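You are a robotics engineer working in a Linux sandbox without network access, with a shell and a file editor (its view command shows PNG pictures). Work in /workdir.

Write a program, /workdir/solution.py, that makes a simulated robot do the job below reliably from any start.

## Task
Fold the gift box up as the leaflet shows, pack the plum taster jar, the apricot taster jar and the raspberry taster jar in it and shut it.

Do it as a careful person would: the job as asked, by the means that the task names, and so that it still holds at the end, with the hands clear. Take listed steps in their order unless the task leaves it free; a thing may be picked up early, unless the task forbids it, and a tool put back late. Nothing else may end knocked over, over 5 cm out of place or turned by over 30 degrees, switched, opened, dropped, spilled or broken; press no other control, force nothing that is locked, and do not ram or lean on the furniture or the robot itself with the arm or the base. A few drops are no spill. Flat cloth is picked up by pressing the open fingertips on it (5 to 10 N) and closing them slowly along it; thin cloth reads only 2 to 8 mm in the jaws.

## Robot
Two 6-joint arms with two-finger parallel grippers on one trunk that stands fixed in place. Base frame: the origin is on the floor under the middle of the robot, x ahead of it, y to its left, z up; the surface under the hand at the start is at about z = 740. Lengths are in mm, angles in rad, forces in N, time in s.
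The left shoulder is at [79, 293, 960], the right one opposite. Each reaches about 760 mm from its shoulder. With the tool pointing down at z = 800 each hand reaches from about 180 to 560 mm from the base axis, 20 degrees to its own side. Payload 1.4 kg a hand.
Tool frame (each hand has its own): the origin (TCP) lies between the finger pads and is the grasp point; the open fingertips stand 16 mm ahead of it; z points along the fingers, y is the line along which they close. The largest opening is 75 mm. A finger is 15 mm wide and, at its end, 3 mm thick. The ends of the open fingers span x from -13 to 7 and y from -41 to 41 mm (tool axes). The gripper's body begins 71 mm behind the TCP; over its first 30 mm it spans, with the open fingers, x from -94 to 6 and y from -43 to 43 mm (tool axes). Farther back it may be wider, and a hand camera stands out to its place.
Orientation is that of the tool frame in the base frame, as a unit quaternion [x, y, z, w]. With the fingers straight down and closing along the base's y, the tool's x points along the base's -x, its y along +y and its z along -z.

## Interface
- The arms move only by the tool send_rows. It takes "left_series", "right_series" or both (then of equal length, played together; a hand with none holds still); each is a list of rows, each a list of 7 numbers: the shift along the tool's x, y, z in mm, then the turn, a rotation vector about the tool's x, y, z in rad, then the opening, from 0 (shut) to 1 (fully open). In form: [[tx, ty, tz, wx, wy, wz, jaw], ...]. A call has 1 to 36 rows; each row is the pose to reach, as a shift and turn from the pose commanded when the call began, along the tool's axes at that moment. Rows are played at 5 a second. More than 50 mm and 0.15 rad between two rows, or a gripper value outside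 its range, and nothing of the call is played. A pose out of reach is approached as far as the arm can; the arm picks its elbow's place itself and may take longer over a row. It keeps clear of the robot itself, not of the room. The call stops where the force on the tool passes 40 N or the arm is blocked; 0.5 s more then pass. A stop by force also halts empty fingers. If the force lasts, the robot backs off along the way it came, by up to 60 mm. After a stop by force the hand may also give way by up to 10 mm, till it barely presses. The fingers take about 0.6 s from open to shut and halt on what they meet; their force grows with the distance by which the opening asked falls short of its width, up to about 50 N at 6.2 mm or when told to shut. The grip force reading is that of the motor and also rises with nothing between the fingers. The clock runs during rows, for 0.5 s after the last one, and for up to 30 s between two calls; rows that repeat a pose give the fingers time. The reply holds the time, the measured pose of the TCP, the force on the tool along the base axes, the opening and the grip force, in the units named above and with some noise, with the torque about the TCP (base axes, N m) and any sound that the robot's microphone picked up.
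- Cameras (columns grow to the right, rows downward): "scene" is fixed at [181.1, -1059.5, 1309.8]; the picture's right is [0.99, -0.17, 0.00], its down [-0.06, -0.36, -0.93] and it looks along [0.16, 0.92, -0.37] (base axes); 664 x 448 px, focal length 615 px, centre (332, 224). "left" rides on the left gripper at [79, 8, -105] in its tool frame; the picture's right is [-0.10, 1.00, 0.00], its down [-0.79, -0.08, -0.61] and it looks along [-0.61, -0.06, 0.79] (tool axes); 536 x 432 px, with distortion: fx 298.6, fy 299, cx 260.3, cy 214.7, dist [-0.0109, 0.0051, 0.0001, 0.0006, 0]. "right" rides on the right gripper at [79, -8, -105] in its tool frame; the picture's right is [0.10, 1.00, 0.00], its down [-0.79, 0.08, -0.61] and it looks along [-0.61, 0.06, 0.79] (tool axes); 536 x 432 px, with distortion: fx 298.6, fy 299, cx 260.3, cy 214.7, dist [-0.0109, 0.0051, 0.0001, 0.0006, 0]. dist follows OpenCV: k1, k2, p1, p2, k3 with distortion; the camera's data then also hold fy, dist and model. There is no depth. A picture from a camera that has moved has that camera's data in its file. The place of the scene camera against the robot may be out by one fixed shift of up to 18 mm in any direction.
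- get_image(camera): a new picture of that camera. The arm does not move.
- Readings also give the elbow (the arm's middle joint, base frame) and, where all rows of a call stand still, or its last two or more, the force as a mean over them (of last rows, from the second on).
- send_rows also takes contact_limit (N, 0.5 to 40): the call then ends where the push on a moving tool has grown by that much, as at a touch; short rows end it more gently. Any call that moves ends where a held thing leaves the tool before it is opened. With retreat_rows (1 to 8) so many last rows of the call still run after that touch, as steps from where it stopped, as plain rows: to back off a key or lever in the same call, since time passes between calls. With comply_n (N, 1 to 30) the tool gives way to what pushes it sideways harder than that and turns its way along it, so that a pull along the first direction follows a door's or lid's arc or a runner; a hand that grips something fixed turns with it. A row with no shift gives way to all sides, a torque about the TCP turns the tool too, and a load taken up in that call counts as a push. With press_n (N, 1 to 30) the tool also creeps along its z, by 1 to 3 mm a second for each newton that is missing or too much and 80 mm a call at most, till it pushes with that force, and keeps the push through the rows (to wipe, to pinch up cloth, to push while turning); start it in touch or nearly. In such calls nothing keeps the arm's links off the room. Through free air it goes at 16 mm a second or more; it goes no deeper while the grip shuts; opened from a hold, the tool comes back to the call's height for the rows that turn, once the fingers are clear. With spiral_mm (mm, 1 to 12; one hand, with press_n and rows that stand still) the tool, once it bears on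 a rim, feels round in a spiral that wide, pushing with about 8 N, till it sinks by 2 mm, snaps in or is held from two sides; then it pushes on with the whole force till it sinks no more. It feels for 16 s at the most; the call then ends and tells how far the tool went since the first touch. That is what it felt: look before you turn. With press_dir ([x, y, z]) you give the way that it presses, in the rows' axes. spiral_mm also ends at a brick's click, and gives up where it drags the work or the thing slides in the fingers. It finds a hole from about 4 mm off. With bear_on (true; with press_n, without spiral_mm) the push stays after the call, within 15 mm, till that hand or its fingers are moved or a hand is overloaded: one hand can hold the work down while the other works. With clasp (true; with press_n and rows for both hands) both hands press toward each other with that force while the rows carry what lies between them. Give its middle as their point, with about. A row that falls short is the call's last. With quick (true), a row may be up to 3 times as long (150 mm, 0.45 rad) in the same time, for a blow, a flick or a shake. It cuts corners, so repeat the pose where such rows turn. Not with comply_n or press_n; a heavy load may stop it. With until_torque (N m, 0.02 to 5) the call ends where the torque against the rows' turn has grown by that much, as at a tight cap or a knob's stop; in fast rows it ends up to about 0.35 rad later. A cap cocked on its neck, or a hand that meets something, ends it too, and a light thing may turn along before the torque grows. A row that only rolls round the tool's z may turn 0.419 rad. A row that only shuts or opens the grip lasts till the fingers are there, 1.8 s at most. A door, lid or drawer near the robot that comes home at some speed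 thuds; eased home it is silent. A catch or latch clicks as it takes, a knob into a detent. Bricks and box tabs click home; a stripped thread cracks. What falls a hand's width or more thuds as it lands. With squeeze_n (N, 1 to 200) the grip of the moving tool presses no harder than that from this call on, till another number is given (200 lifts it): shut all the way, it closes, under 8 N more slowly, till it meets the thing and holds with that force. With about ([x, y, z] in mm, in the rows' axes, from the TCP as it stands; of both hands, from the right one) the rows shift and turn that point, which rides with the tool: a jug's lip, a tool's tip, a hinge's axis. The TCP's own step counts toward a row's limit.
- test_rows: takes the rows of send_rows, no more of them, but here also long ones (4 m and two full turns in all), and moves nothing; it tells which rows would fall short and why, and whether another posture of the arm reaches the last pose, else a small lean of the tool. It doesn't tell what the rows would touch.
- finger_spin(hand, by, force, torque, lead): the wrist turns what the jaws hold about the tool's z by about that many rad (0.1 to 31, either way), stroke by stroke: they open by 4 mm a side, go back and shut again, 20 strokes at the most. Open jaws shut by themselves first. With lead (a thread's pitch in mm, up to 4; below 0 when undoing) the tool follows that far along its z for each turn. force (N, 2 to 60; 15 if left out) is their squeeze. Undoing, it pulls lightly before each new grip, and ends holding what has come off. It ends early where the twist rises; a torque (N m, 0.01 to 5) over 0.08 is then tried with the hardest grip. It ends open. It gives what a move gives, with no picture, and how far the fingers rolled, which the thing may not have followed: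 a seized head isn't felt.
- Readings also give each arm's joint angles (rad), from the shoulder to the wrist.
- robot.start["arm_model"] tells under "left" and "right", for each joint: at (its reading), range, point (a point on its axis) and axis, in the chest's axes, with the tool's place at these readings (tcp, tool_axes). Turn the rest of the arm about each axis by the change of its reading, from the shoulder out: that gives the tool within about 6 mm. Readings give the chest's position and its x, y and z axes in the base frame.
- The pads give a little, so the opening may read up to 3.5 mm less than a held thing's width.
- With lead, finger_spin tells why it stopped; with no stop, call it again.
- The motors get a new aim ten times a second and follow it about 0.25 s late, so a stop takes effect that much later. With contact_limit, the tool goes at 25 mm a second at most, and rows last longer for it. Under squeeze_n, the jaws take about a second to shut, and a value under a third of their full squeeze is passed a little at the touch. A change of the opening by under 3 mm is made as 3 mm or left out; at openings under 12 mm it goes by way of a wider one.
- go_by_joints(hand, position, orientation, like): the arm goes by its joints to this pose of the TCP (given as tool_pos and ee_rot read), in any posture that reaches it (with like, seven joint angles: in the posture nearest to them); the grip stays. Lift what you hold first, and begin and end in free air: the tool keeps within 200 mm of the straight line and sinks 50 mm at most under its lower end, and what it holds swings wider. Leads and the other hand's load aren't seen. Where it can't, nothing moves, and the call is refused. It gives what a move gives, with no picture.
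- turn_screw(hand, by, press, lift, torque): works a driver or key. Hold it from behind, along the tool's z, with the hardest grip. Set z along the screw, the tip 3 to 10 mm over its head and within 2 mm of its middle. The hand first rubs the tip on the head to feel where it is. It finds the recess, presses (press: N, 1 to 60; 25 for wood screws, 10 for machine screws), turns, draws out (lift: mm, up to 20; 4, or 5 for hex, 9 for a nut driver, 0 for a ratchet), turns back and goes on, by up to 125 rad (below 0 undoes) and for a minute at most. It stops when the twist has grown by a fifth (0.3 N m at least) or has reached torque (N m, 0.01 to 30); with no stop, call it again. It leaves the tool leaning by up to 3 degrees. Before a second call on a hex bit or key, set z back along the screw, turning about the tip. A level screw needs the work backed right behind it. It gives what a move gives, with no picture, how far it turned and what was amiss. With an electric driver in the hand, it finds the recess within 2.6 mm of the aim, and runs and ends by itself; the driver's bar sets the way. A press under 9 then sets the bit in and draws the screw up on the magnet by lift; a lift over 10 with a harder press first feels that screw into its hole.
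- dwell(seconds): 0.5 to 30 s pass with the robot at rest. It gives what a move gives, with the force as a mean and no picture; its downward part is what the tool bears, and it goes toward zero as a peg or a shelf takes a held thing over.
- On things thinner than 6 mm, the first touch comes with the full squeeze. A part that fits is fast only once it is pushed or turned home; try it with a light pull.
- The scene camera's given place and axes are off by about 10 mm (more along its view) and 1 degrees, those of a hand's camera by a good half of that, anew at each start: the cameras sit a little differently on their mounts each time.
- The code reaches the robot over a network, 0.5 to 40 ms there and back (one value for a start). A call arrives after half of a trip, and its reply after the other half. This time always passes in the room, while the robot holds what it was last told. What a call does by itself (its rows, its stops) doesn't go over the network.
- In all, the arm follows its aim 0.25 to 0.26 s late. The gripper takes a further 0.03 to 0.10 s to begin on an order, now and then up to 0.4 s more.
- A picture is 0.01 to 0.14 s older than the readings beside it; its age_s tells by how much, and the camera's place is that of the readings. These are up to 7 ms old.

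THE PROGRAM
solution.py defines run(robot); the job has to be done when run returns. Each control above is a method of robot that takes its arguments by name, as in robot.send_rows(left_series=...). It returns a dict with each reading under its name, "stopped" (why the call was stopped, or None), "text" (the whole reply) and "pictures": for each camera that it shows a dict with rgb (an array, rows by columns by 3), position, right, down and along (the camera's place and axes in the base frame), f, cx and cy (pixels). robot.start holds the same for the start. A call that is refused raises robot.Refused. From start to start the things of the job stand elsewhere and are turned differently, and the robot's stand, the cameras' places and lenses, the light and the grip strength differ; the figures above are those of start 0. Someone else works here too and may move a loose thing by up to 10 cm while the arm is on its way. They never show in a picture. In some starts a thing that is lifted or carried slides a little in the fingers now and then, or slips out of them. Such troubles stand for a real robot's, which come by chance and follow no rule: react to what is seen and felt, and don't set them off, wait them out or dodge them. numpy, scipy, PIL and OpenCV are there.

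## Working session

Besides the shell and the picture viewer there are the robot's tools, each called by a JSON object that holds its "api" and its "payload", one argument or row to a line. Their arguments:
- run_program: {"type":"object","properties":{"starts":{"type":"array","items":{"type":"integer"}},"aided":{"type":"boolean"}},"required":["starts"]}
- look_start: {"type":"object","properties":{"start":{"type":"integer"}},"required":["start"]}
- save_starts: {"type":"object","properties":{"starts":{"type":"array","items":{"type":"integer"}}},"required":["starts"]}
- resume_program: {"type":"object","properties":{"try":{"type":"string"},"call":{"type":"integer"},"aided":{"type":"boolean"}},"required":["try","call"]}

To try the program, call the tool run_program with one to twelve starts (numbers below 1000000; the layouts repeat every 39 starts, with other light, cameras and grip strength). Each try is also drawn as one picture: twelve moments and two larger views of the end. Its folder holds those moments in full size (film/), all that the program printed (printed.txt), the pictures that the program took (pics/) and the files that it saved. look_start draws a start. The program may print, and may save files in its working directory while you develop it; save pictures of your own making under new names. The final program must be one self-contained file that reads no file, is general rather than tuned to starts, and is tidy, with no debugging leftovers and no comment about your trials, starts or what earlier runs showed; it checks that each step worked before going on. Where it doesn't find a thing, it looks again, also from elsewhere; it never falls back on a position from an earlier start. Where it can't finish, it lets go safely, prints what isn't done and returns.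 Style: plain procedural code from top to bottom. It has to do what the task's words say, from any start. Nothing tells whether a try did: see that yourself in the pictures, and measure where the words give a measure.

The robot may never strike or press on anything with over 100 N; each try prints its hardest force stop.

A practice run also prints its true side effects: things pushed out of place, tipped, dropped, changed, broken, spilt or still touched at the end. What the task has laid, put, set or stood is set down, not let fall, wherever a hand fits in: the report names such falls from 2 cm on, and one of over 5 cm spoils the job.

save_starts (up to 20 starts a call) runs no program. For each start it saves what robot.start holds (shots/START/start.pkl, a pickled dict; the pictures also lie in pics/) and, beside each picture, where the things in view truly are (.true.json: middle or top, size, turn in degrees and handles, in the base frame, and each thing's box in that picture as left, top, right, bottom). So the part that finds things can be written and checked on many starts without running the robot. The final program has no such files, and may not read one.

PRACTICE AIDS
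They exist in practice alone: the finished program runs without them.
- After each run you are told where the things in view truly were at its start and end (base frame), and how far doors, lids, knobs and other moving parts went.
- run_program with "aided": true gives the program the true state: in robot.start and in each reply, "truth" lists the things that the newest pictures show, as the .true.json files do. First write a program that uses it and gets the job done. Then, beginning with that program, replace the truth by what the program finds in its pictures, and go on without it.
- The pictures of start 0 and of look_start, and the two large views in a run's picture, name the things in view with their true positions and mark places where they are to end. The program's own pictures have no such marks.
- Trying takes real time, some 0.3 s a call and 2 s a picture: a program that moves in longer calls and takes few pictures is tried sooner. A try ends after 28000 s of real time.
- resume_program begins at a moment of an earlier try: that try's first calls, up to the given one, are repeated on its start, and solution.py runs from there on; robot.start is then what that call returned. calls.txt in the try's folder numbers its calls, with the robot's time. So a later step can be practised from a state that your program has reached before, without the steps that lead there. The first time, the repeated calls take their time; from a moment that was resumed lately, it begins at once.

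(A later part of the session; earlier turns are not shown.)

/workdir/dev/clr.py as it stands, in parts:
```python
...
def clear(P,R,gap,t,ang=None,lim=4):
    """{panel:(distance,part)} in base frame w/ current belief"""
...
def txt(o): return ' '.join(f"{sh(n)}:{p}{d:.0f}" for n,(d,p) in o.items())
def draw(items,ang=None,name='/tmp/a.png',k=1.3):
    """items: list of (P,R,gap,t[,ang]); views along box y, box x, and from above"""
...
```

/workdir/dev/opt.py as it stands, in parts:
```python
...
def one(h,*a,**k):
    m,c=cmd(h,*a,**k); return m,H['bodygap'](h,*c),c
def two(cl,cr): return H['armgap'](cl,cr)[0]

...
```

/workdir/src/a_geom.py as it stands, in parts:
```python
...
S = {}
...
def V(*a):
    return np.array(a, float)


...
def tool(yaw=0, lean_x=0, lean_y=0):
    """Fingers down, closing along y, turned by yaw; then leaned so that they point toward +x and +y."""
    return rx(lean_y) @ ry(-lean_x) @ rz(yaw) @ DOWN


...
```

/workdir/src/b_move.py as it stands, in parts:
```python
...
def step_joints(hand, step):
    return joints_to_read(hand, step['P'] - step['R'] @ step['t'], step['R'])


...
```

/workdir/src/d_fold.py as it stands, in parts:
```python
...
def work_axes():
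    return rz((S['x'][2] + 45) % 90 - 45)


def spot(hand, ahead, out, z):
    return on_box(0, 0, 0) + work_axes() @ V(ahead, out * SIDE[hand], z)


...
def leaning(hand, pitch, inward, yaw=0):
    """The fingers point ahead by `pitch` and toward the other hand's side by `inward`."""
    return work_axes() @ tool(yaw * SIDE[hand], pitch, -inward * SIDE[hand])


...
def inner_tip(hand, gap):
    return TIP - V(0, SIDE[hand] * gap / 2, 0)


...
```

```bash
cd /workdir; cat src/d_fold.py src/e_side.py src/x5.py src/dbg.py src/sta.py | cut -c1-260
```

```text
# ---------------------------------------------------------------- folding
# The work frame is the box's own, turned by quarter turns to lie nearest to the base frame. Its flaps then point
# to the left and right, and each is worked by the hand of its side. `out` counts toward that hand's side.

def work_axes():
    return rz((S['x'][2] + 45) % 90 - 45)


def spot(hand, ahead, out, z):
    return on_box(0, 0, 0) + work_axes() @ V(ahead, out * SIDE[hand], z)


def push(hand, ahead, out, up):
    return work_axes() @ V(ahead, out * SIDE[hand], up)


def leaning(hand, pitch, inward, yaw=0):
    """The fingers point ahead by `pitch` and toward the other hand's side by `inward`."""
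    return work_axes() @ tool(yaw * SIDE[hand], pitch, -inward * SIDE[hand])


def outer_tip(hand, gap):
    return TIP + V(0, SIDE[hand] * gap / 2, 0)


def inner_tip(hand, gap):
    return TIP - V(0, SIDE[hand] * gap / 2, 0)


def touch_down(P, force):
    return [to(P + 10 * UP), to(P - 3 * UP, v=4.5), to(), to(F=-force * UP)]


def hold(hand, ahead, out, R, force=14, z=3):
    P = spot(hand, ahead, out, z)
    return go(hand, to(P + 80 * UP, R, 0, ZERO, TIP, v=45), *touch_down(P, force))


def let_go(hand):
    go(hand, to(F=ZERO), to(S['aim'][hand]['P'] + 90 * UP, v=30), rest(hand))


def arc(hand, ahead, crease, angle, radius, moment=0, z=1.5):
    """The waypoint on the underside of a flap that stands at this angle, pushing with the crease's moment."""
    s, c = sincos(angle)
    return dict(P=spot(hand, ahead, crease + radius * c + 1.5 * s, z + radius * s - 1.5 * c),
                F=push(hand, 0, -s, c) * moment / radius)


def face(name, x, y, z, angle, force=0):
    """The waypoint at a point of a panel folded to this angle, pushing on its outer face."""
    angles = S['x'][FOLDS]
    angles[CREASES.index(name)] = angle
    R, t = folded(angles)[name]
    return dict(P=on_box(*(R @ V(x, y, z) + t)), F=box_axes() @ R[:, 2] * force)


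def prise(hand, ahead, pin_at, edge, pitch, roll):
    """Bends a flat flap up a little: one finger pins the card by its crease, the other grips its edge and rolls."""
    grip = edge - pin_at
    wide = min(75, grip + 11)
    go(hand, to(spot(hand, ahead, pin_at, 80), leaning(hand, pitch, 4), wide, ZERO, inner_tip(hand, wide), v=45),
       to(spot(hand, ahead, pin_at, 28)), to())
    look(hand)
    pin = spot(hand, ahead, pin_at, 3)
    go(hand, *touch_down(pin, 20))
    go(hand, to(pin - 3 * UP, gap=0, t=inner_tip(hand, grip), n=3), to(n=3), squeeze_n=16); st('shut', hand)
    held = S['aim'][hand]['gap'] = max(opening(hand) - roll / 6, 0)
    go(hand, to(R=leaning(hand, pitch, -roll), F=-16 * UP)); st('rolled', hand)
    go(hand, to(gap=min(75, held + 16), n=2), to(F=ZERO), to(pin + 35 * UP), squeeze_n=200)
    go(hand, to(spot(hand, ahead, edge + 20, 70), leaning(hand, 5, 45), 40, t=outer_tip(hand, 40), v=35), to())


def wedge(hand, ahead, edge):
    return [to(spot(hand, ahead, edge + 14, 14), leaning(hand, 5, 45), 40, ZERO, outer_tip(hand, 40)),
            to(spot(hand, ahead, edge + 10, 1.5), v=5), to(spot(hand, ahead, edge - 8, 1.5), v=5)]


def press_crease(hand, ahead, radius, pitch):
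    """Presses an over-folded wall down from above, which sets its crease, and lets it rise again."""
    go(hand, to(arc(hand, ahead, 54, 143, radius)['P'], leaning(hand, pitch, 16), F=push(hand, 0, -1, -9)),
       to(arc(hand, ahead, 54, 152, radius)['P'], F=push(hand, 0, -3, -24)), to(n=6)); st('pressed', hand)
    go(hand, to(**arc(hand, ahead, 54, 143, radius, 200)),
       *[to(**arc(hand, ahead, 54, a, radius), R=leaning(hand, pitch, 30)) for a in (130, 115, 100, 88)])


def raise_back_wall(hand):
    other = OTHER[hand]
    prise(hand, -10, 205.7, 264, 15, 32); lk(hand, ['tuck'], [12])
    hold(other, 20, 35, leaning(other, 5, 50), 20); st('hold', other)
    go(hand, *wedge(hand, -10, 263)); st('under', hand)
    go(hand, *[to(**arc(hand, -10, 54, a, r, 190), v=30) for a, r in (
        (2, 201), (5, 200), (10, 199), (16, 198), (24, 196), (32, 194), (40, 191), (50, 188), (60, 185), (70, 185),
        (80, 185), (90, 185), (100, 185), (108, 185))]); st('108', hand)
    go(hand, to(F=ZERO), *[to(**arc(hand, -10, 54, a, r), v=40) for a, r in ((95, 187), (80, 190), (65, 195), (60, 225), (58, 260))],
       to(spot(hand, -10, 290, 160), v=40), to(spot(hand, -10, 270, 100), leaning(hand, 5, 65), 0, t=TIP, v=40))
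    lk(hand, ['back', 'lid', 'tuck'], [43, 2, 15])
    go(hand, to(spot(hand, -10, 125, 35), v=30),
       *[to(**arc(hand, -10, 54, a, 50, 200 * min(1, (a - 40) / 50)), R=leaning(hand, 5, 65 - (a - 50) * .35))
         for a in range(50, 141, 10)], to(F=push(hand, 0, -1, -6))); st('140', hand)
    go(other, to(F=ZERO), to(spot(other, 20, 50, 14)), to(spot(other, 20, 200, 70), v=35), rest(other)); st('alone', hand)
    press_crease(hand, -10, 49, 10)
    go(hand, to(spot(hand, -10, 110, 55), leaning(hand, 5, 50)), to(spot(hand, -10, 220, 90), v=35))
    lk(hand, ['back', 'lid', 'tuck'], [83, 2, 15])
    go(hand, rest(hand))


def over_lid(hand):
    """Waypoints from the hand's rest, over the standing lid, to above the base."""
    return [to(V(330, 250 * SIDE[hand], 1000), tool(0, 20), v=45), to(spot(hand, 10, -5, 240), leaning(hand, 33, 4), v=45),
            to(spot(hand, 15, -15, 170), leaning(hand, 24, 3), v=45), to(spot(hand, 5, -13, 90), leaning(hand, 16, -4), v=45),
            to(spot(hand, 5, 6, 40), leaning(hand, 7, -3))]


def raise_front_wall(hand):
    other = OTHER[hand]
    go(other, to(gap=0), *over_lid(other), to(R=leaning(other, 2, -1)),
       *touch_down(spot(other, 5, 7, 3), 23)); st('hold', other)

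    def sweep(a, r, moment):
        gap = max(20, 40 - a / 4)
        return to(**arc(hand, -26, 54, a, r, moment), R=leaning(hand, min(25, 5 + a / 5), min(58, 45 + a / 8), min(25, a / 4)),
                  gap=gap, t=outer_tip(hand, gap))

    go(hand, to(spot(hand, -26, 140, 70), leaning(hand, 5, 45), 40, ZERO, outer_tip(hand, 40), v=45), *wedge(hand, -26, 108)); st('under', hand)
    go(hand, *[sweep(a, max(43, 48 - a / 6), 195) for a in (8, 16, 24, 32, *range(40, 151, 10))], to(F=push(hand, 0, -1, -7))); st('140', hand)
    go(other, to(F=ZERO), *over_lid(other)[::-1], rest(other)); st('alone', hand)
    press_crease(hand, -26, 46, 8)
    go(hand, to(spot(hand, -26, 68, 75)), to(spot(hand, -26, 130, 100), v=35)); lk(hand, ['front'], [85])
    go(hand, rest(hand))


def turn_box(hand, goal):
    """Takes the box by its front wall and sets it with the lid away from the robot."""
    start, grip = S['x'][:3].copy(), V(-40 * SIDE[hand], -57, 28)
    go(hand, *over_lid(hand)[:2], to(on_box(*grip) + 70 * UP, leaning(hand, 18, 0), 50, v=45), to(on_box(*grip)), to())
    go(hand, to(gap=0, n=4), squeeze_n=20)
    way = []
    for u in (1 - np.cos(np.linspace(.3, np.pi, 20))) / 2:
        x, y, yaw = start + V(*(goal - start)[:2], wrap(goal[2] - start[2])) * u
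        way.append(to(V(x, y, TABLE + 1) + rz(yaw) @ grip, rz(yaw - start[2]) @ leaning(hand, 18 * (1 - u), 0)))
    go(hand, *way, to(n=2)); st('turned', hand)
    go(hand, to(gap=50, n=3), to(S['aim'][hand]['P'] + 70 * UP), squeeze_n=200)
    loosen(BOX, V(8, 8, 3), goal)


def fold_ear(hand, wall):
    name, s, d = f'{hand} {wall} ear', SIDE[hand], 1 if wall == 'back' else -1
    R = work_axes() @ tool(-90 * s, 14 * (d > 0), -49 * s)
    P = face(name, -s * 133, d * 76, -22, fold(name))['P']
    go(hand, to(P + push(hand, 0, 60, 50), R, 0, ZERO, TIP, v=45), to(P),
       *[to(**face(name, -s * 133, d * 76, -6, a, 1.3)) for a in range(-10, 126, 15)], to(n=2)); st('ear', hand)
    go(hand, *[to(**face(name, -s * 133, d * 76, -6, a)) for a in (105, 85, 65, 45)], to(spot(hand, 0, 190, 80), v=35))
    lk(hand, [name], [62])


def hold_box(hand, force=16):
    hold(hand, -8, 45, leaning(hand, 22, 12), force)


def leave_box(hand):
    return [to(F=ZERO), to(spot(hand, -14, 45, 90), v=30), to(spot(hand, -60, 130, 150), v=45), rest(hand)]


def raise_side(hand):
    go(hand, to(spot(hand, 0, 240, 70), leaning(hand, 5, 45), 40, ZERO, outer_tip(hand, 40), v=45), *wedge(hand, 0, 204)); st('under', hand)
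    go(hand, *[to(**arc(hand, 0, 98.3, a, r, 110), v=30) for a, r in (
        (3, 97), (8, 96), (15, 95), (24, 94), (34, 93), (45, 92), (56, 92), (67, 92), (78, 92), (90, 92))]); st('97', hand)
    go(hand, to(F=ZERO), *[to(**arc(hand, 0, 98.3, a, r), v=40) for a, r in ((75, 96), (60, 102), (48, 110), (45, 150))],
       to(spot(hand, 0, 250, 70), leaning(hand, 10, 55), 0, t=TIP, v=35))
    lk(hand, [f'{hand} outer', f'{hand} top', f'{hand} inner'], [40, 3, 8])
def job(robot):
    wake4(robot); CHEAT[0]=1; snap('scene'); cheat(); go('right',rest('right'))
    for h in HANDS:
        o=OTHER[h]
        hold_box(o)
        fold_ear(h,'front'); fold_ear(h,'back')
        if h=='left': move({o:leave_box(o),h:[rest(h)]})
    raise_side('right')
    h='right'; o='left'; pitch=22
    A=lambda x,z,gap,lean,fx=0,fz=0,**k:to(spot(h,-3,x,z),leaning(h,pitch,lean),gap,push(h,0,fx,fz),inner_tip(h,gap),**k)
    go(h,A(180,35,0,58,v=30),A(168,46,0,58),A(157,66,0,52,-.7,.7),A(141,84,0,45,-.9,.5),A(122,95,20,35,-1,.2),A(103,99,50,22,-1.2,0)); st('90',h); snap('scene')
    go(h,A(86,97,54,16,-1.5,-.5),A(72,90,54,12,-1.5,-1.2),A(62,78,54,8,-1,-2)); st('a',h); snap('scene')
    go(h,A(57,62,54,4,0,-2.5),A(57,46,52,2,.5,-3)); st('b',h); snap('scene'); snap(h)
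    go(h,A(62,32,46,0,1,-3),A(72,24,34,0,0,-3)); st('c',h); snap('scene'); snap(h)
    go(h,A(82,20,22,0,0,-3),A(88,18,14,0),to(n=2),squeeze_n=25); st('d',h); snap('scene'); snap(h)
    go(h,to(spot(h,-3,95,18),gap=0,t=TIP),to(n=4),squeeze_n=40); st('e',h); snap('scene'); snap(h)


# ---- dev only
import pickle, json
np.set_printoptions(precision=1,suppress=True,linewidth=200)
T={}; LOG=[]
TN={'front':'front wall','back':'back wall','lid':'lid','tuck':'tuck flap'}
for _s in ('left ','right '): TN.update({_s+'front ear':_s+'front ear',_s+'back ear':_s+'back ear',_s+'wing':_s+'lid wing',_s+'outer':_s+'outer wall',_s+'top':_s+'wall top',_s+'inner':_s+'inner wall'})
LIVE=[]
def truth(): return LIVE
class Spy:
    def __init__(s,r): s.r=r; s.start=r.start; s.Refused=r.Refused; s.note(r.start)
    def note(s,r):
        if r.get('truth'):
            LIVE[:]=[t['name'] for t in r['truth']]
            for t in r['truth']: T[t['name']]=t
        return r
    def __getattr__(s,k):
        def f(**a):
            N[0]+=1; return s.note(getattr(s.r,k)(**a))
        return f
N=[0]; STATES={}
def mark():
    if 'dry' not in S and 'aim' in S: STATES[N[0]]=pickle.dumps(({k:v for k,v in S.items() if k not in('robot','reply')},T,N[0]))
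def tang(n): truth(); return T.get('gift box '+TN[n],{}).get('now',0)
def tpose(): truth(); b=T['gift box']; return V(*b['centre'][:2],b['yaw'])
def short(n): return ''.join(w[0] for w in n.split()) if ' ' in n else n
def st(tag='',h=None):
    live=truth(); s=f"#{N[0]} {tag}"
    if h:
        d=S['aim'][h]; p,R=hand_pose(h)
        s+=f" tip{in_box(at(h))} err{(at(h)-d['P'])@box_axes()} rot{np.degrees(turn_vector(R@d['R'].T))@box_axes()} op{opening(h)}"
    if 'gift box' in T:
        s+=f" box{tpose()} t{T['gift box']['tilt']} de{S['x'][:3]-tpose()} "
        s+=' '.join(f"{short(n)}{'=' if 'gift box '+TN[n] in live else '?'}{tang(n):.0f}"+(f"({fold(n):.0f})" if abs(fold(n)-tang(n))>3 else '') for n in CREASES if abs(tang(n))>=1.5 or abs(fold(n)-tang(n))>3)
    if S['reply'].get('stopped'): s+=' STOP '+S['reply']['stopped'][:60]
    for k in S['reply']:
        if 'out of reach' in k: s+=' SHORT '+k[:5]+str(S['reply'][k])[:80]
        if 'sound' in k or 'heard' in k: s+=f" SOUND {S['reply'][k]}"
    print(s)
def cheat(pose=True,sd=2):
    truth()
    if pose: loosen(BOX,V(2,2,.7),tpose())
    for n in CREASES: loosen(FOLD[n],sd if abs(tang(n))>1 else .3,tang(n))
def overlay(view,x=None):
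    x=S['x'] if x is None else x
    im=np.clip(view['rgb'][...,::-1]*1.4,0,255).astype(np.uint8); cam=camera_on_box(view,x)
    for n,(R,t) in folded(x[FOLDS]).items():
        P=(RIMS[n][0]+1.5*UP)@R.T+t
        for u in project(cam,P[(P-cam['C'])@cam['R'][:,2]>20]): cv2.circle(im,tuple(np.round(u*4).astype(int).tolist()),3,(0,0,255),-1,cv2.LINE_AA,2)
    return im
_learn=learn
def learn(view,*a,**k):
    if 'dry' in S: return 99
    truth(); before=(S['x'].copy(),S['cov'].copy()); hits=_learn(view,*a,**k)
    LOG.append(dict(view={k:view[k] for k in ('camera','rgb','lens','q') if k in view},before=before,after=S['x'].copy(),truth={n:dict(t) for n,t in T.items()},live=truth(),time=S['reply']['time'],gap={h:opening(h) for h in HANDS}))
    cv2.imwrite(f"v{len(LOG):03d}.jpg",overlay(view)); return hits
_move=move
def move(plans,**k):
    mark(); ok=_move(plans,**k); truth()
    if not ok: st('   !',list(plans)[0])
    return ok
def save():
    pickle.dump(LOG,open('log.pkl','wb'))
def run(robot):
    try: job(Spy(robot))
    finally:
        if 'dry' not in S: save()
def O(yaw=0,lx=0,ly=0): return box_axes()@tool(yaw,lx,ly)
def BF(x,y,z): return box_axes()@V(x,y,z)
def wake2(robot):
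    """start from any moment"""
    S.update(robot=robot,reply=robot.start,sent={},lag={},mount={},aim={h:dict(gap=opening0(robot,h),t=TIP) for h in HANDS}); first_belief()
    for h in HANDS: take_up_readings(h)
    for h in HANDS: w=rest(h); swing(h,w['P'],w['R'])
    move({h:[to(gap=75,n=4)] for h in HANDS})
    for h in HANDS:
        S['mount'][h]=fit_mount(robot.get_image(camera=h)['pictures'][h],*read_pose(h),opening(h))
    snap('scene'); cheat()
def opening0(robot,h): return min(75.,robot.start[h+'_opening'])
def calibrate():
    c=on_box(0,40,0)
    for h in HANDS:
        s=SIDE[h]
        for d,R in [(V(-20,s*90,170),tool(0,10,0)),(V(20,s*30,110),tool(-s*90,15,-s*25)),(V(-70,s*130,100),tool(s*15,0,s*15)),(V(30,s*20,70),tool(-s*30,30,0))]:
            go(h,to(c+d,R,v=45),to()); n=look(h)
        st(f'cal {n}',h); go(h,to(c+V(0,s*100,190),tool(0,20),v=45),rest(h))
    look('scene')
import base64,zlib
def save():
    pickle.dump(LOG,open('log.pkl','wb'))
    pickle.dump((S['x'],S['cov'],S['mount']),open('belief.pkl','wb')); mark(); pickle.dump(STATES,open('states.pkl','wb'))
def wake3(robot,home=True):
    S.update(robot=robot,reply=robot.start,sent={},lag={},aim={h:dict(gap=opening0(robot,h),t=TIP) for h in HANDS})
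    S['x'],S['cov'],S['mount']=pickle.loads(zlib.decompress(base64.b64decode(BELIEF)))
    for h in HANDS: take_up_readings(h)
    for h in HANDS:
        w=rest(h) if home else S['aim'][h]; swing(h,w['P'],w['R'])
    snap('scene'); cheat()

_snap=snap
def snap(c): mark(); return _snap(c)
def wake4(robot):
    s,t,N[0]=pickle.loads(zlib.decompress(base64.b64decode(STATE)))
    S.update(s,robot=robot,reply=robot.start); T.update(t)
    if 'dry' in S: robot.r.c={h:[*S['sent'][h],S['aim'][h]['gap']/75] for h in HANDS}
def lk(h,names,guess,sd=8,box=3):
    loosen(BOX,V(box,box,box/2))
    for n,g in zip(names,guess): loosen(FOLD[n],sd,g)
    n=look(h); st(f'look {n}')

CHEAT=[0]
_lk=lk
def lk(h,*a,**k):
    if not CHEAT[0]: return _lk(h,*a,**k)
    if 'dry' in S:
        for n,g in zip(*a[:2]): loosen(FOLD[n],1,g)
        return
    snap(h); snap('scene'); cheat(); st('seen')
STATE=b'eJycvHdcju8fN1y0aWvvIWkobeQ4WmhoiTZJaRDSEIV2SkOLpigNSWkJ0XFUCu0QDUl70BBtjcfve57f+/Xcr/v33Pf9eq4/pKvrOs/rOvv0+bzX5wqguq32iOKf27VEySgqz9PnvRL/+Z/baSevxCjO897n3K/ssnO44HF61zlvNy9Xew8P+yuJUVvtPE47XDjv6eXh7eCVmJAYRf3PIxOjaM87Eg9JSDSgCE3UpjyVeCPxSKKkAaXB5tBE
```

```bash
cd /workdir; cat src/c_see.py; cat src/x3.py; cat mk2 state.sh mont.py; ls runs/042_start10 runs/042_start10/pics; cat runs/042_start10/printed.txt | cut -c1-330
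```

```text
# ---------------------------------------------------------------- seeing

def lens(picture):
    return dict(C=V(*picture['position']), R=V(picture['right'], picture['down'], picture['along']).T,
                f=V(picture['f'], picture.get('fy', picture['f'])), c=V(picture['cx'], picture['cy']),
                d=V(*picture.get('dist', np.zeros(5))))


def project(cam, P):
    q = (P - cam['C']) @ cam['R']
    x, y = q[..., 0] / np.maximum(q[..., 2], 5), q[..., 1] / np.maximum(q[..., 2], 5)
    k1, k2, p1, p2, k3 = cam['d']
    r = np.minimum(x * x + y * y, 3)
    g = 1 + r * (k1 + r * (k2 + r * k3))
    u = np.stack([x * g + 2 * p1 * x * y + p2 * (r + 2 * x * x), y * g + p1 * (r + 2 * y * y) + 2 * p2 * x * y], -1)
    return np.clip(u * cam['f'] + cam['c'], -4000, 4000)


def sample(image, u, outside=0):
    w = u.reshape(-1, u.shape[-2], 2).astype(np.float32)
    out = cv2.remap(image, w[..., 0], w[..., 1], cv2.INTER_LINEAR, borderMode=cv2.BORDER_CONSTANT, borderValue=outside)
    return out.reshape(u.shape[:-1] + image.shape[2:])


def normals(cam, P, T):
    u = project(cam, P)
    t = unit(project(cam, P + T) - u)
    return u, np.stack([t[:, 1], -t[:, 0]], 1)


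def find_steps(level, inside, outside, u, n, reach):
    """Along each normal, the offset at which a run of `inside` pixels turns into one of `outside` pixels."""
    s = np.arange(-reach - 4, reach + 4.1, .5)
    L, A, B = (sample(image, u[:, None] + n[:, None] * s[:, None]) for image in (level, inside, outside))
    k, rows = np.arange(8, len(s) - 8), np.arange(len(u))
    fits = (A[:, k - 4] + A[:, k - 6] + A[:, k - 8]) * (B[:, k + 4] + B[:, k + 6] + B[:, k + 8]) > 4.5
    score = fits * np.maximum(L[:, k - 2] - L[:, k + 2], 0) * (1 - .4 * np.abs(s[k]) / reach)
    near = k[score.argmax(1)][:, None] + np.arange(-4, 5)
    w = np.maximum(L[rows[:, None], near - 1] - L[rows[:, None], near + 1], 0) ** 2 + 1e-9
    return (w * s[near]).sum(1) / w.sum(1), score.max(1) > 0


def solve(residual, x, prior, cov, free, scale):
    """A robust Gauss-Newton step on the free values of x; gives x, its covariance and the residuals."""
    r0 = residual(x)
    J = np.zeros((len(r0), len(x)))
    for i in free:
        J[:, i] = (residual(x + 1e-5 * (np.arange(len(x)) == i)) - r0) / 1e-5
    root = np.linalg.cholesky(cov)
    A, r, r0 = J @ root, r0, r0 + J @ (prior - x)
    for _ in range(4):
        w = 1 / (scale ** 2 + r * r)
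        inverse = np.linalg.inv(A.T @ (A * w[:, None]) + np.eye(len(x)))
        u = -inverse @ (A.T @ (w * r0))
        r = r0 + A @ u
    return prior + root @ u, root @ inverse @ root.T, r


def finger_outline(gap):
    g, P, T = gap / 2, [], []
    back = V((2, g + 27.5, -50), (2, g + 19.1, -30), (2, g + 10, -9.5), (2, g + 7.7, 2), (2, g + 5.6, 13))
    end = V((3.3, g + 3.4, 16.6), (3.3, g + 1, 16.6))
    pad = V((1, g, 13.6), (-6.2, g, 12.7), (-16.7, g, .9), (-21.4, g, -5.3), (-31.7, g, -20.5))
    for line, step in ((back, 3), (end, .4), (pad, 2.5)):
        p, t = along(line, step)
        P += [p, p * [1, -1, 1]]
        T += [-t, t * [1, -1, 1]]
    return np.vstack(P), np.vstack(T)


def fit_mount(picture, p, R, gap):
    """A hand camera's place in the tool frame: as given, and as the outline of the open fingers shows it."""
    cam = lens(picture)
    cam.update(C=(cam['C'] - p) @ R, R=R.T @ cam['R'])

    def moved(v):
        return dict(cam, C=cam['C'] + v[:3], R=turn(v[3:]) @ cam['R'])

    light = cv2.GaussianBlur(picture['rgb'].max(2).astype(np.float32), (0, 0), .8)
    P, T = finger_outline(gap)
    n = normals(cam, P, T)[1][::3]
    shifts = np.stack(np.meshgrid(*[np.arange(-21, 22, 1.5)] * 3), -1).reshape(-1, 1, 3)
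    u = project(cam, P[::3] - shifts)
    contrast = sample(np.log(light + 5), u + 4 * n, 0) - sample(np.log(light + 5), u - 4 * n, 9)
    v = np.r_[shifts[np.clip(contrast, -.3, .6).mean(1).argmax(), 0], 0, 0, 0]
    u, n = normals(moved(v), P, T)
    limit = np.sqrt(np.median(sample(light, u[None] + 5 * n)) * np.median(sample(light, u[None] - 5 * n)))
    dark = (light < limit).astype(np.float32)
    for reach in (6, 3, 2):
        u, n = normals(moved(v), P, T)
        s, good = find_steps(-light, dark, 1 - dark, u, n, reach)
        seen = u + n * s[:, None]
        v = solve(lambda w: ((project(moved(w), P) - seen) * n).sum(1)[good], v, np.zeros(6),
                  np.diag([900] * 3 + [4e-5] * 3), range(6), reach / 2)[0]
    return cam, moved(v)


def colours(rgb):
    """Which pixels are card and which table, judged against the table's green in this picture."""
    image = cv2.GaussianBlur(rgb.astype(np.float32), (0, 0), 1.) + 3
    a, b = np.log(image[..., 0] / image[..., 1]), np.log(image[..., 2] / image[..., 1])
    lit = image[..., 1] > 28
    green, brown = lit & (a - .35 * b < .045) & (a + b < -.15), lit & (a - .35 * b > .25)
    if green.mean() > .03:
        a0, b0 = np.median(a[green]), np.median(b[green])
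    elif brown.any():
        a0, b0 = np.median(a[brown]) - .36, np.median(b[brown]) + .19
    else:
        a0, b0 = -.12, -.24
    a, b = a - a0, b - b0
    table = lit & (a < .12) & (a > -.15) & (np.abs(b) < .14) & (a + b < .17)
    card = lit & (a > .24) & (a < .62) & (b < -.08) & (b > -.5)
    return dict(level=image[..., 0] - image[..., 1] * np.exp(a0 + .18), card=card.astype(np.float32),
                table=table.astype(np.float32), a=a, b=b, light=image[..., 1])


def snap(camera):
    """A new picture, with its colours and what is needed to place its camera."""
    return view_of(camera, S['robot'].get_image(camera=camera)['pictures'][camera])


def view_of(camera, picture):
    view = dict(colours(picture['rgb']), camera=camera, rgb=picture['rgb'], lens=lens(picture))
    if camera in HANDS:
        given, fitted = S['mount'][camera]
        R = view['lens']['R'] @ given['R'].T
        view.update(q=joints_for(camera, view['lens']['C'] - R @ given['C'], R), lens=fitted)
    return view


def camera_of(view, x):
    """The view's camera in the base frame, as the values x have it."""
    cam, e = view['lens'], x[ERRORS[view['camera']]]
    if view['camera'] == 'scene':
        return dict(cam, C=cam['C'] + e[:3], R=turn(e[3:]) @ cam['R'])
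    p, R = true_pose(view['camera'], view['q'], x)
    M = R @ turn(e[12:15])
    return dict(cam, C=p + R @ TIP + M @ (cam['C'] - TIP), R=M @ cam['R'])


def camera_on_box(view, x):
    cam, axes = camera_of(view, x), rz(x[2])
    return dict(cam, C=(cam['C'] - V(x[0], x[1], TABLE)) @ axes, R=axes.T @ cam['R'])


def card_mask(cam, frames, shape):
    """Where the box covers a picture of twice the size."""
    mask = np.zeros((shape[0] * 2, shape[1] * 2), np.uint8)
    for name, (R, t) in frames.items():
        a, b = (np.round(project(cam, (OUTLINES[name] + z * UP) @ R.T + t) * 8 + 2).astype(np.int32) for z in (0, 3))
        for polygon in [a, b] + [np.array([a[i], a[i + 1], b[i + 1], b[i]]) for i in range(len(a) - 1)]:
            cv2.fillPoly(mask, [polygon], 1, shift=2)
    return mask


def silhouette(cam, angles, shape):
    """The rims' points on the box's silhouette: place on the blank, pixel, outward normal and panel."""
    frames = folded(angles)
    mask, out = card_mask(cam, frames, shape), []
    for i, (name, (R, t)) in enumerate(frames.items()):
        P, T = RIMS[name]
        u, n = normals(cam, P @ R.T + t, T @ R.T)
        n *= np.sign(((project(cam, (P + np.cross(T, UP)) @ R.T + t) - u) * n).sum(1))[:, None]
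        top = project(cam, (P + 3 * UP) @ R.T + t)
        upper = ((top - u) * n).sum(1) > 0
        P, u = P + np.outer(upper, 3 * UP), np.where(upper[:, None], top, u)
        covered = sample(mask, np.array([u + 2 * n, u + 4 * n]) * 2 + .5, 1).any(0)
        ahead = (P @ R.T + t - cam['C']) @ cam['R'][:, 2] > 25
        out.append(np.c_[P, u, n, np.full(len(P), i)][ahead & ~covered])
    out = np.vstack(out)
    return out[:, :3], out[:, 3:5], out[:, 5:7], out[:, 7].astype(int)


def fit_box(view, x, reaches):
    """Moves the belief, beginning at x, till the box's silhouette lies on the card's edges in the view."""
    free = np.r_[BOX, FOLDS, ERRORS[view['camera']]]
    cov, hits = S['cov'], 0
    for reach in reaches:
        P, u, n, owner = silhouette(camera_on_box(view, x), x[FOLDS], view['card'].shape)
        if len(P) < 10:
            break
        s, good = find_steps(view['level'], view['card'], view['table'], u, n, reach)
        P, seen, n, owner = P[good], (u + n * s[:, None])[good], n[good], owner[good]

        def residual(y):
            R, t = (np.array(part)[owner] for part in zip(*folded(y[FOLDS]).values()))
            return ((project(camera_on_box(view, y), np.einsum('nij,nj->ni', R, P) + t) - seen) * n).sum(1)

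        x, cov, r = solve(residual, x, S['x'], S['cov'], free, max(reach / 3, 1.5))
        hits = int((np.abs(r) < 1.5).sum())
    return x, cov, hits


def learn(view, reaches=(24, 12, 6, 3, 2)):
    if view['camera'] in HANDS:
        play = ERRORS[view['camera']][15:]
        loosen(play, PLAY, 0)
    S['x'], S['cov'], hits = fit_box(view, S['x'], reaches)
    return hits


def look(camera):
    return learn(snap(camera))
def job(robot):
    N[0]=33; wake3(robot)
    prise('right', 22, 46, 108.7, 12, 32); lk('right', ['front'], [11]); go('right',rest('right'))
    raise_back_wall('left'); raise_front_wall('right'); snap('scene'); st('end')
#!/bin/bash
cd /workdir; cat src/a_geom.py src/b_move.py src/c_see.py $(for f in "$@"; do echo src/$f.py; done) > solution.py; python3 -m py_compile solution.py
#!/bin/bash
# dev only: inline the state of run $1 after call $2
python3 - "$1" "$2" <<'P'
import sys,pickle,base64,zlib,os,glob
d=glob.glob(f'/workdir/runs/{sys.argv[1]}_*')[0]
open('/workdir/src/sta.py','w').write("STATE=%r\n"%base64.b64encode(zlib.compress(pickle.load(open(d+'/states.pkl','rb'))[int(sys.argv[2])])))
P
"""montage of a run's pics: mont.py RUN name[:x0,y0,x1,y1] ... (name = suffix match or index)"""
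import sys,glob,cv2,numpy as np
d=glob.glob(f'/workdir/runs/{sys.argv[1]}_*')[0]; ims=[]; H=int(sys.argv[2])
for a in sys.argv[3:]:
    n,*c=a.split(':'); fs=sorted(glob.glob(d+'/pics/*.png')); f=fs[int(n)] if n.lstrip('-').isdigit() else glob.glob(d+'/'+n)[0]
    im=cv2.imread(f)
    if c: x0,y0,x1,y1=map(int,c[0].split(',')); im=im[y0:y1,x0:x1]
    im=cv2.resize(im,None,fx=H/im.shape[0],fy=H/im.shape[0],interpolation=cv2.INTER_CUBIC)[:H]
    ims.append(np.clip(255*(im/255.)**.7,0,255).astype(np.uint8))
rows=[[]]
for im in ims:
    if sum(i.shape[1] for i in rows[-1])+im.shape[1]>1400: rows.append([])
    rows[-1].append(im)
rows=[np.hstack(r) for r in rows]; W=max(r.shape[1] for r in rows)
cv2.imwrite('/tmp/a.jpg',np.vstack([np.pad(r,((0,0),(0,W-r.shape[1]),(0,0))) for r in rows]))
runs/042_start10:
belief.pkl
calls.txt
film
film.png
log.pkl
pics
printed.txt
solution.py
states.pkl

runs/042_start10/pics:
132_right.json
132_right.png
133_scene.json
133_scene.png
139_left.json
139_left.png
140_scene.json
140_scene.png
143_left.json
143_left.png
144_scene.json
144_scene.png
150_right.json
150_right.png
151_scene.json
151_scene.png
154_right.json
154_right.png
155_scene.json
155_scene.png
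159_right.json
159_right.png
160_scene.json
160_scene.png
162_scene.json
162_scene.png
164_scene.json
164_scene.png
166_scene.json
166_scene.png
167_right.json
167_right.png
169_scene.json
169_scene.png
170_right.json
170_right.png
172_scene.json
172_scene.png
173_right.json
173_right.png
175_scene.json
175_scene.png
176_right.json
176_right.png
#104 ear tip[-79.3 -24.2  23.1] err[-0.1 -4.4 -2.2] rot[-0.9  0.1 -0.1] op0.0 box[431. -30. -92.] t0 de[-4.  2.  2.] front=80(87) back=80 tuck?17 lfe=125(-10) lbe=-13 li=14 rfe=-10 rbe=-12 ri?16
#107 seen box[431. -30. -92.] t0 de[0. 0. 0.] front=80 back=80 tuck?17 lfe=63 lbe?-13 li=14 rfe=-10 rbe=-12 ri?16
#108 ear tip[-76.7  25.7  32.3] err[2.5 3.1 3.2] rot[ 0.9 -0.2 -0.2] op0.0 box[431. -30. -93.] t0 de[0. 0. 1.] front=80 back=76(80) tuck?17 lfe=63 lbe=123(-13) li=14 rfe=-10 rbe=-12 ri?16
#111 seen box[431. -30. -93.] t0 de[0. 0. 0.] front=80 back=77 tuck?17 lfe=63 lbe=62 li=14 rfe=-10 rbe=-12 ri?16
#114 ear tip[ 78.3 -28.4  25.9] err[-0.8 -5.6 -3.5] rot[-1.3  0.2  0.1] op0.0 box[431. -30. -93.] t0 de[0. 0. 0.] front=80 back=77 tuck?17 lfe=63 lbe=62 li?14 rfe=120(-10) rbe=-12 ri=16
#117 seen box[431. -30. -93.] t0 de[0. 0. 0.] front=80 back=77 tuck?17 lfe=63 lbe=62 li?14 rfe=61 rbe?-12 ri=16
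#118 ear tip[77.8 27.9 32.8] err[-1.4  3.4  1.7] rot[0.7 0.1 0.4] op0.0 box[431. -30. -92.] t0 de[ 0.  0. -1.] front=80 back=78 tuck?17 lfe=63 lbe=62 li?14 rfe=61 rbe=116(-12) ri=16
#121 seen box[431. -30. -92.] t0 de[0. 0. 0.] front=80 back=78 tuck?17 lfe=63 lbe=62 li?14 rfe=61 rbe=59 ri=16
#122 under tip[197.6   1.3   2.3] err[1.6 1.3 0.8] rot[ 0.1 -0.5 -0.1] op40.5 box[431. -30. -92.] t0 de[0. 0. 0.] front=80 back=78 tuck?17 lfe=63 lbe=62 li?14 rfe=61 rbe=59 ri=16
#123 97 tip[97.6 -0.6 92.7] err[-2.2 -0.6 -0.8] rot[-0.1  0.4  0.3] op40.5 box[431. -30. -92.] t0 de[0. 0. 0.] front=71(80) back=69(78) tuck?17 lfe=63 lbe=62 li?14 rfe=82(61) rbe=81(59) ro=72(0) rt=10(1) ri=33(16)
#126 seen box[431. -30. -92.] t0 de[0. 0. 0.] front=71 back=69 tuck?17 lfe=63 lbe=62 li=14 rfe?82 rbe?81 ro?72 ri=18
#127 90 tip[ 99.6  -1.9 101.6] err[-3.4  1.1  2.6] rot[0.2 0.8 0.3] op50.3 box[431. -30. -92.] t0 de[0. 0. 0.] front=70 back=67 tuck?17 lfe=63 lbe=62 li?14 rfe=83 rbe?81 ro=74 rt=8(1) ri=30(18)
#129 a tip[58.  -1.8 81.5] err[-4.   1.2  3.5] rot[0.6 1.3 0.1] op54.2 box[431. -30. -92.] t0 de[0. 0. 0.] front=70 back=67 tuck?17 lfe=63 lbe=62 li?14 rfe=89(82) rbe=90(81) ro=90(72) rt=15(1) ri=52(18)
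#131 b tip[59.7 -2.3 46. ] err[ 2.7  0.7 -0. ] rot[ 0.3 -0.2 -0.5] op51.3 box[431. -30. -92.] t0 de[0. 0. 0.] front=70 back=67 tuck?17 lfe=63 lbe=62 li?14 rfe=89(82) rbe=88(81) ro=88(72) rt=11(1) ri=111(18)
#134 c tip[64.2 -1.  35.9] err[-7.8  2.  11.9] rot[0.6 1.9 0.4] op34.2 box[431. -30. -92.] t0 de[0. 0. 0.] front=70 back=68 tuck?17 lfe=63 lbe=62 li?14 rfe=90(82) rbe=90(81) ro=90(72) rt=14(1) ri=119(18)
#137 d tip[76.4 -0.  35.6] err[-11.6   3.   17.6] rot[0.7 2.7 0.1] op30.1 box[431. -30. -92.] t0 de[0. 0. 0.] front=70 back=68 tuck?17 lfe=63 lbe=62 li?14 rfe=89(82) rbe=89(81) ro=90(72) rt=20(1) ri=117(18)
#140 e tip[83.8 -0.  35.2] err[-11.2   3.   17.2] rot[0.7 2.8 0. ] op29.1 box[431. -30. -92.] t0 de[0. 0. 0.] front=70 back=68 tuck?17 lfe=63 lbe=62 li?14 rfe=89(82) rbe=89(81) ro=90(72) rt=23(1) ri=115(18)
```

View /workdir/start0/pics/000_scene.png

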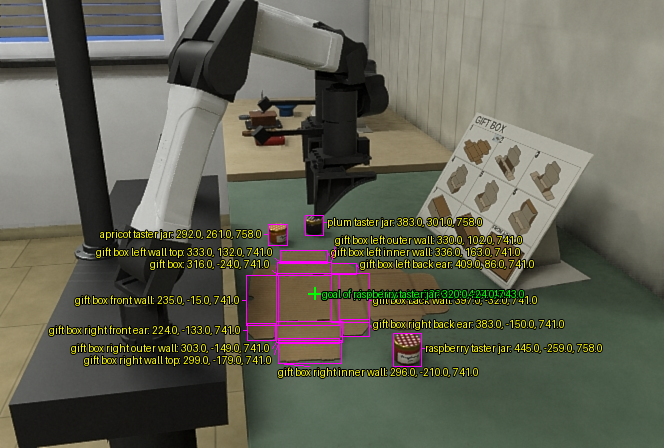

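```bash
cd /workdir; python3 mont.py 042 340 11:250,170,520,400 12:250,170,520,400 13:250,170,520,400 14:250,170,520,400 16:250,170,520,400 20:250,170,520,400 15 17 21
```

```text
(no output)
```

View /tmp/a.jpg

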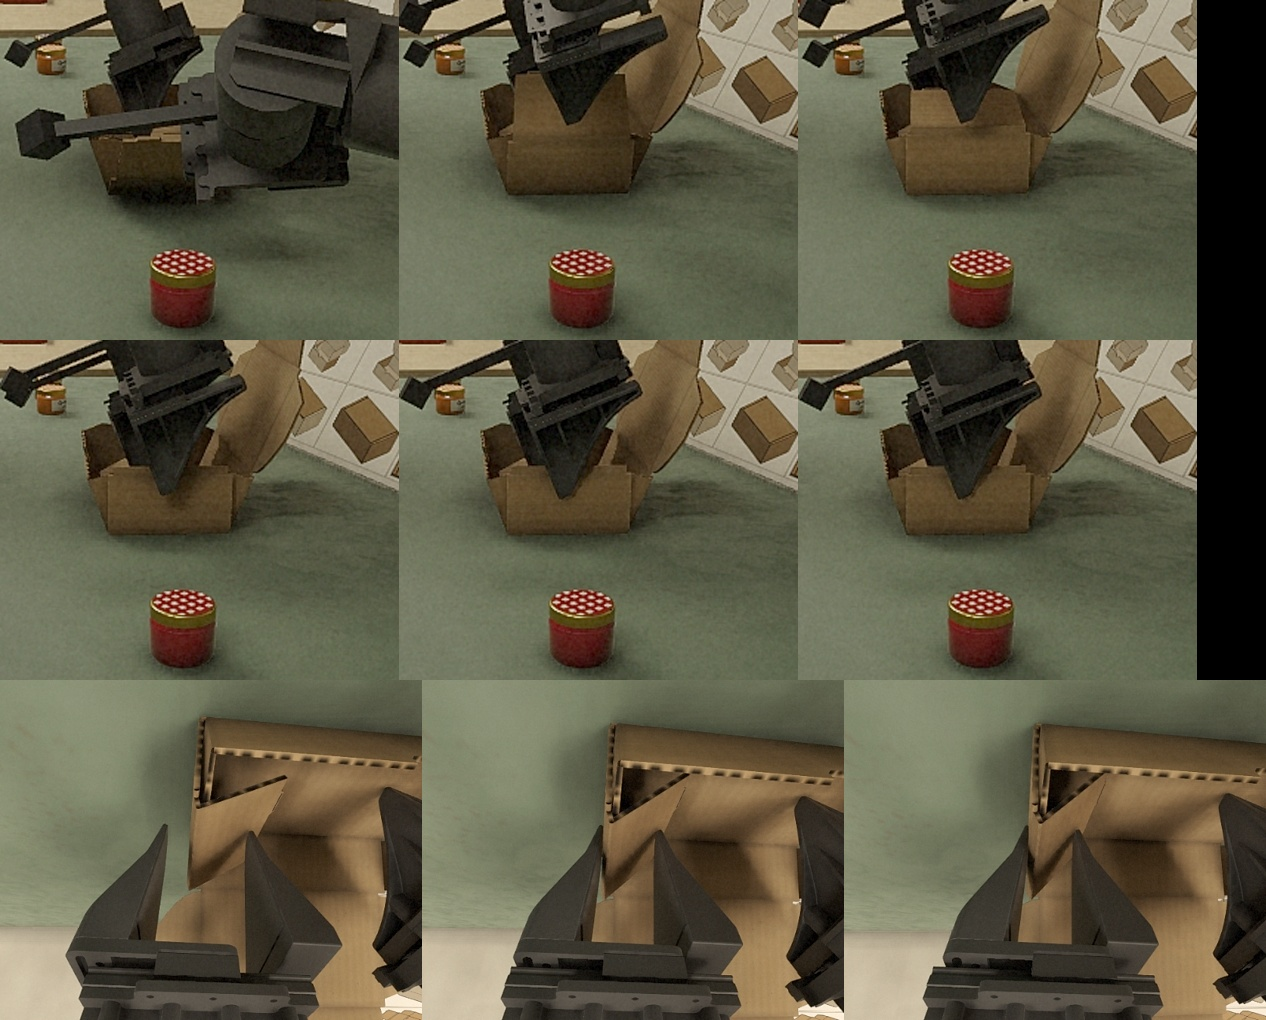

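```bash
cd /workdir
cat dev/clr.py | head -70; cat dev/opt.py | head -60; cat dry2.py
```

```text
"""gripper vs box clearance. needs G (solution globals)"""
import numpy as np,cv2
def _cloud():
    F=[];Fp=[]
    for z in list(np.arange(16.6,-20,-3))+list(np.arange(-24,-72,-6)):
        th=np.interp(-z,[-16.6,-13,-2,9.5,30,50,71],[3.4,5.6,7.7,10,19.1,27.5,27.5]); xs=np.interp(-z,[-16.6,-13,20.5,71],[-1,-6.2,-31.7,-70]); xe=np.interp(-z,[-16.6,-10],[4,7])
        for x in np.linspace(xs,xe,max(2,int((xe-xs)/5)+1)):
            for t in (0,th*np.interp(x,[xs,xe-8],[.35,1]) if xe-8>xs else th): F.append((x,t,z)); Fp.append('tip' if z>0 else 'fing')
    B=[];Bp=[]
    for x in np.linspace(-94,6,13):
        for y in np.linspace(-43,43,11):
            for z in (-71,-86,-101): B.append((x,y,z)); Bp.append('body')
    for z in np.arange(-110,-230,-12):
        for a in np.arange(0,6.28,.35): B.append((-44+34*np.cos(a),34*np.sin(a),z)); Bp.append('wrist')
    for x in np.arange(10,70,8): B.append((x,0,-110)); Bp.append('cam')
    for x in (-15,0,15):
        for y in (-20,0,20):
            for z in (-15,0,13): B.append((82+x,y,-110+z)); Bp.append('cam')
    return np.array(F),np.array(B),np.array([p+'+' for p in Fp]+[p+'-' for p in Fp]+Bp)
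_F,_B,PARTS=_cloud()
def cloud(p,R,gap):
    a=_F+[0,gap/2,0]; return np.vstack([a,a*[1,-1,1],_B])@R.T+p
_SD={}
for _n,_o in G['OUTLINES'].items():
    _m=np.zeros((1200,1200),np.uint8); cv2.fillPoly(_m,[np.round(_o[:,:2]+600).astype(np.int32)],1); _SD[_n]=cv2.distanceTransform(1-_m,cv2.DIST_L2,5)
def clear(P,R,gap,t,ang=None,lim=4):
    """{panel:(distance,part)} in base frame w/ current belief"""
    x=G['S']['x']; a=x[G['FOLDS']].copy()
    for k,v in (ang or {}).items():
        for i,n in enumerate(G['CREASES']):
            if n==k or n.split(' ',1)[-1]==k: a[i]=v
    c=G['in_box'](cloud(P-R@t,R,gap)); out={}
    for n,(M,s) in G['folded'](a).items():
        q=(c-s)@M; i=np.clip(np.round(q[:,:2]+600).astype(int),0,1199); e=_SD[n][i[:,1],i[:,0]]
        d=np.hypot(e,q[:,2]-1.5)-1.5; k=d.argmin()
        if d[k]<lim: out[n]=(round(float(d[k]),1),str(PARTS[k]))
    k=c[:,2].argmin()
    if c[k,2]<lim: out['table']=(round(float(c[k,2]),1),str(PARTS[k]))
    return out
def sh(n): return ''.join(w[0] for w in n.split()) if ' ' in n else n
def txt(o): return ' '.join(f"{sh(n)}:{p}{d:.0f}" for n,(d,p) in o.items())
def draw(items,ang=None,name='/tmp/a.png',k=1.3):
    """items: list of (P,R,gap,t[,ang]); views along box y, box x, and from above"""
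    rows=[]
    for it in items:
        a=G['S']['x'][G['FOLDS']].copy()
        for kk,v in {**(ang or {}),**(it[4] if len(it)>4 else {})}.items():
            for i,n in enumerate(G['CREASES']):
                if n==kk or n.split(' ',1)[-1]==kk: a[i]=v
        c=G['in_box'](cloud(it[0]-it[1]@it[3],it[1],it[2])); ims=[]
        for i,j,o in ((0,2,(200,300)),(1,2,(200,300)),(0,1,(200,190))):
            im=np.full((320,400,3),255,np.uint8); f=lambda P:np.round(np.c_[P[:,i]*k*.7+o[0],o[1]-P[:,j]*k*.7]).astype(np.int32)
            for n,(M,s) in G['folded'](a).items(): cv2.polylines(im,[f((G['OUTLINES'][n]+[0,0,1.5])@M.T+s)],False,(0,90,180),1,cv2.LINE_AA)
            for u in f(c): cv2.circle(im,tuple(u.tolist()),1,(40,40,40),-1)
            ims.append(im)
        rows.append(np.hstack(ims))
    cv2.imwrite(name,np.vstack(rows))
"""static two-hand checks. import via exec"""
import numpy as np,pickle,itertools
G={}
for f in ['a_geom','b_move','d_fold']: exec(open(f'/workdir/src/{f}.py').read(),G)
H={}
for f in ['base','arm','geo']: exec(open(f'/workdir/dev/{f}.py').read(),H)
globals().update({k:v for k,v in G.items() if not k.startswith('__')}); first_belief()
def cmd(h,P,R,F=ZERO,t=TIP,gap=0,**k):
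    q=step_joints(h,dict(P=P,R=R,t=t)); m0=min((q-Q_MIN).min(),(Q_MAX-q).min())
    qc=q+jacobian(h,q,P).T@F/1000/STIFFNESS; m=min(m0,(qc-Q_MIN).min(),(Q_MAX-qc).min())
    return m,(*chain(h,np.clip(qc,Q_MIN,Q_MAX))[:2],gap/75)
def one(h,*a,**k):
    m,c=cmd(h,*a,**k); return m,H['bodygap'](h,*c),c
def two(cl,cr): return H['armgap'](cl,cr)[0]

exec(open('/workdir/dev/clr.py').read())
"""dry run of solution.py: checks reach and self collision of every row. args: START [x y yaw]"""
import sys,pickle,json,numpy as np,traceback,os
G={}; exec(compile(open('/workdir/solution.py').read(),'solution.py','exec'),G)
H={}
for f in ['base','arm','geo']: exec(open(f'/workdir/dev/{f}.py').read(),H)
from scipy.spatial.transform import Rotation as Rot
s=int(sys.argv[1]); st=pickle.load(open(f'/workdir/shots/{s}/start.pkl','rb')); T={}
for c in ['scene','left','right']:
    for t in json.load(open(f'/workdir/shots/{s}/pics/000_{c}.true.json'))['things']: T[t['name']]=t
if len(sys.argv)>4: T['gift box'].update(centre=[float(sys.argv[2]),float(sys.argv[3]),741],yaw=float(sys.argv[4]))
st['truth']=list(T.values())
class Rb:
    Refused=Exception
    def __init__(s):
        s.start=st; s.t=0; s.usedes=False; s.c={h:[np.array(st[h+'_tool_pos'],float),Rot.from_quat(st[h+'_ee_rot']).as_matrix(),1] for h in ('left','right')}
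    def rep(s):
        r=dict(st); r['stopped']=None; r['time']=s.t
        for h,(p,R,j) in s.c.items():
            d=G['S'].get('aim',{}).get(h)
            if d and s.usedes: p,R=d['P']-d['R']@d['t'],d['R']
            r[h+'_tool_pos']=p; r[h+'_ee_rot']=Rot.from_matrix(R).as_quat(); r[h+'_opening']=75*j
        return r
    def check(s,w):
        for h,(p,R,j) in s.c.items():
            m=H['margin'](h,p,R); 
            if m<w.get(h+' lim',9):
                w[h+' lim']=m
                if m>-1: q=H['ik'](h,p,R); w['_'+h]=np.round(q,2)
            if m==-1: return
            w[h+' body']=min(w.get(h+' body',999),H['bodygap'](h,p,R,j))
        g,k=H['armgap'](s.c['left'],s.c['right'])
        if g<w.get('gap',999): w['gap']=g; w['_pair']=tuple(map(int,k))
    def tell(s,w):
        bad={k:round(float(v),2) for k,v in w.items() if k[0]!='_' and v<(.1 if 'lim' in k else 15)}
        if bad: print('   !!',[(f.name,f.lineno) for f in traceback.extract_stack() if f.filename=='solution.py' and f.name not in('run','move','go')][:3],bad,w.get('_pair') if 'gap' in bad else '',*[w.get('_'+h,'').__repr__() for h in s.c if h+' lim' in bad])
    def send_rows(s,left_series=None,right_series=None,**k):
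        c0={h:list(v) for h,v in s.c.items()}; w={}; n=len(left_series or right_series); s.t+=n/5+.5
        for i in range(n):
            for h,a in (('left',left_series),('right',right_series)):
                if a: p,R,_=c0[h]; s.c[h]=[p+R@a[i][:3],R@Rot.from_rotvec(a[i][3:6]).as_matrix(),a[i][6]]
            s.check(w)
        s.tell(w); s.usedes=True; return s.rep()
    def go_by_joints(s,hand,position,orientation,**k):
        s.c[hand][:2]=[np.array(position),Rot.from_quat(orientation).as_matrix()]; w={}; s.check(w); s.tell(w); s.usedes=False; s.t+=2; return s.rep()
    def get_image(s,camera): return s.rep()
    def dwell(s,seconds): s.t+=seconds; return s.rep()
exec(open('/workdir/dev/clr.py').read())
_cm=G['commands']
def commands(hand,wps):
    seen={}
    for i,s_ in enumerate(G['steps'](G['S']['aim'][hand],[dict(w,v=min(w['v'],6)) for w in wps])):
        for n,v in clear(s_['P'],s_['R'],s_['gap'],s_['t'],lim=3).items():
            if n!='table' or v[1][:3]!='tip': seen.setdefault(n,set()).add(v[1])
    if seen and '-c' in sys.argv: print('  touch',[(f.name,f.lineno) for f in traceback.extract_stack() if f.filename=='solution.py' and f.name not in('run','move','go','<dictcomp>')][:2],hand[0],' '.join(sh(n)+':'+','.join(sorted(p)) for n,p in seen.items()))
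    return _cm(hand,wps)
G['commands']=commands
G['S']['dry']=1; G['st']=lambda *a,**k:None
os.chdir('/tmp'); r=Rb(); G['run'](r); np.set_printoptions(precision=2); print('time',round(r.t))
```

```bash
cd /workdir; cat > /tmp/t1.py <<'E'
exec(open('/workdir/dev/opt.py').read())
np.set_printoptions(precision=2,suppress=True)
S['x'][:3]=430,-30,-90
ang=dict(front=80,back=80,tuck=17,**{'front ear':62,'back ear':62,'right outer':90,'right top':12,'right inner':110,'left inner':14,'right front ear':90,'right back ear':90})
mr,br,cr=one('right',spot('right',-3,57,46),leaning('right',22,2),t=inner_tip('right',52),gap=52)
for yaw in (90,):
  for lean in (45,52):
   for pitch in (0,10,20):
    R=work_axes()@tool(yaw,pitch,-lean)
    t=V(-19,0,-3)
    P=spot('left',0,108,48)
    m,b,c=one('left',P,R,t=t,gap=60)
    print(yaw,lean,pitch,round(m,2),round(b),round(two(c,cr)),step_joints('left',dict(P=P,R=R,t=t)),txt(clear(P,R,60,t,ang,lim=8)))
draw([(P,work_axes()@tool(90,0,-52),60,t)],ang)
E
python3 /tmp/t1.py
```

```text
90 45 0 0.16 200 101 [-0.24  0.76  1.93  0.23 -0.76  1.9 ] lfe:fing+-1 lbe:fing--1
90 45 10 -0.01 180 99 [-0.26  0.69  2.14 -0.14 -0.68  2.07] lfe:fing+-2 lbe:fing--0
90 45 20 -0.15 140 100 [-0.3   0.66  2.31 -0.49 -0.57  2.21] lfe:fing+-1 lbe:tip-1
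90 52 0 0.16 200 100 [-0.21  0.8   1.95  0.14 -0.88  1.9 ] lfe:fing+-2 lbe:fing--2
90 52 10 -0.05 172 99 [-0.23  0.74  2.16 -0.28 -0.8   2.11] lfe:fing+-1 lbe:fing--1
90 52 20 -0.22 130 102 [-0.27  0.73  2.33 -0.65 -0.67  2.28] lfe:fing+-1 lbe:tip-1
```

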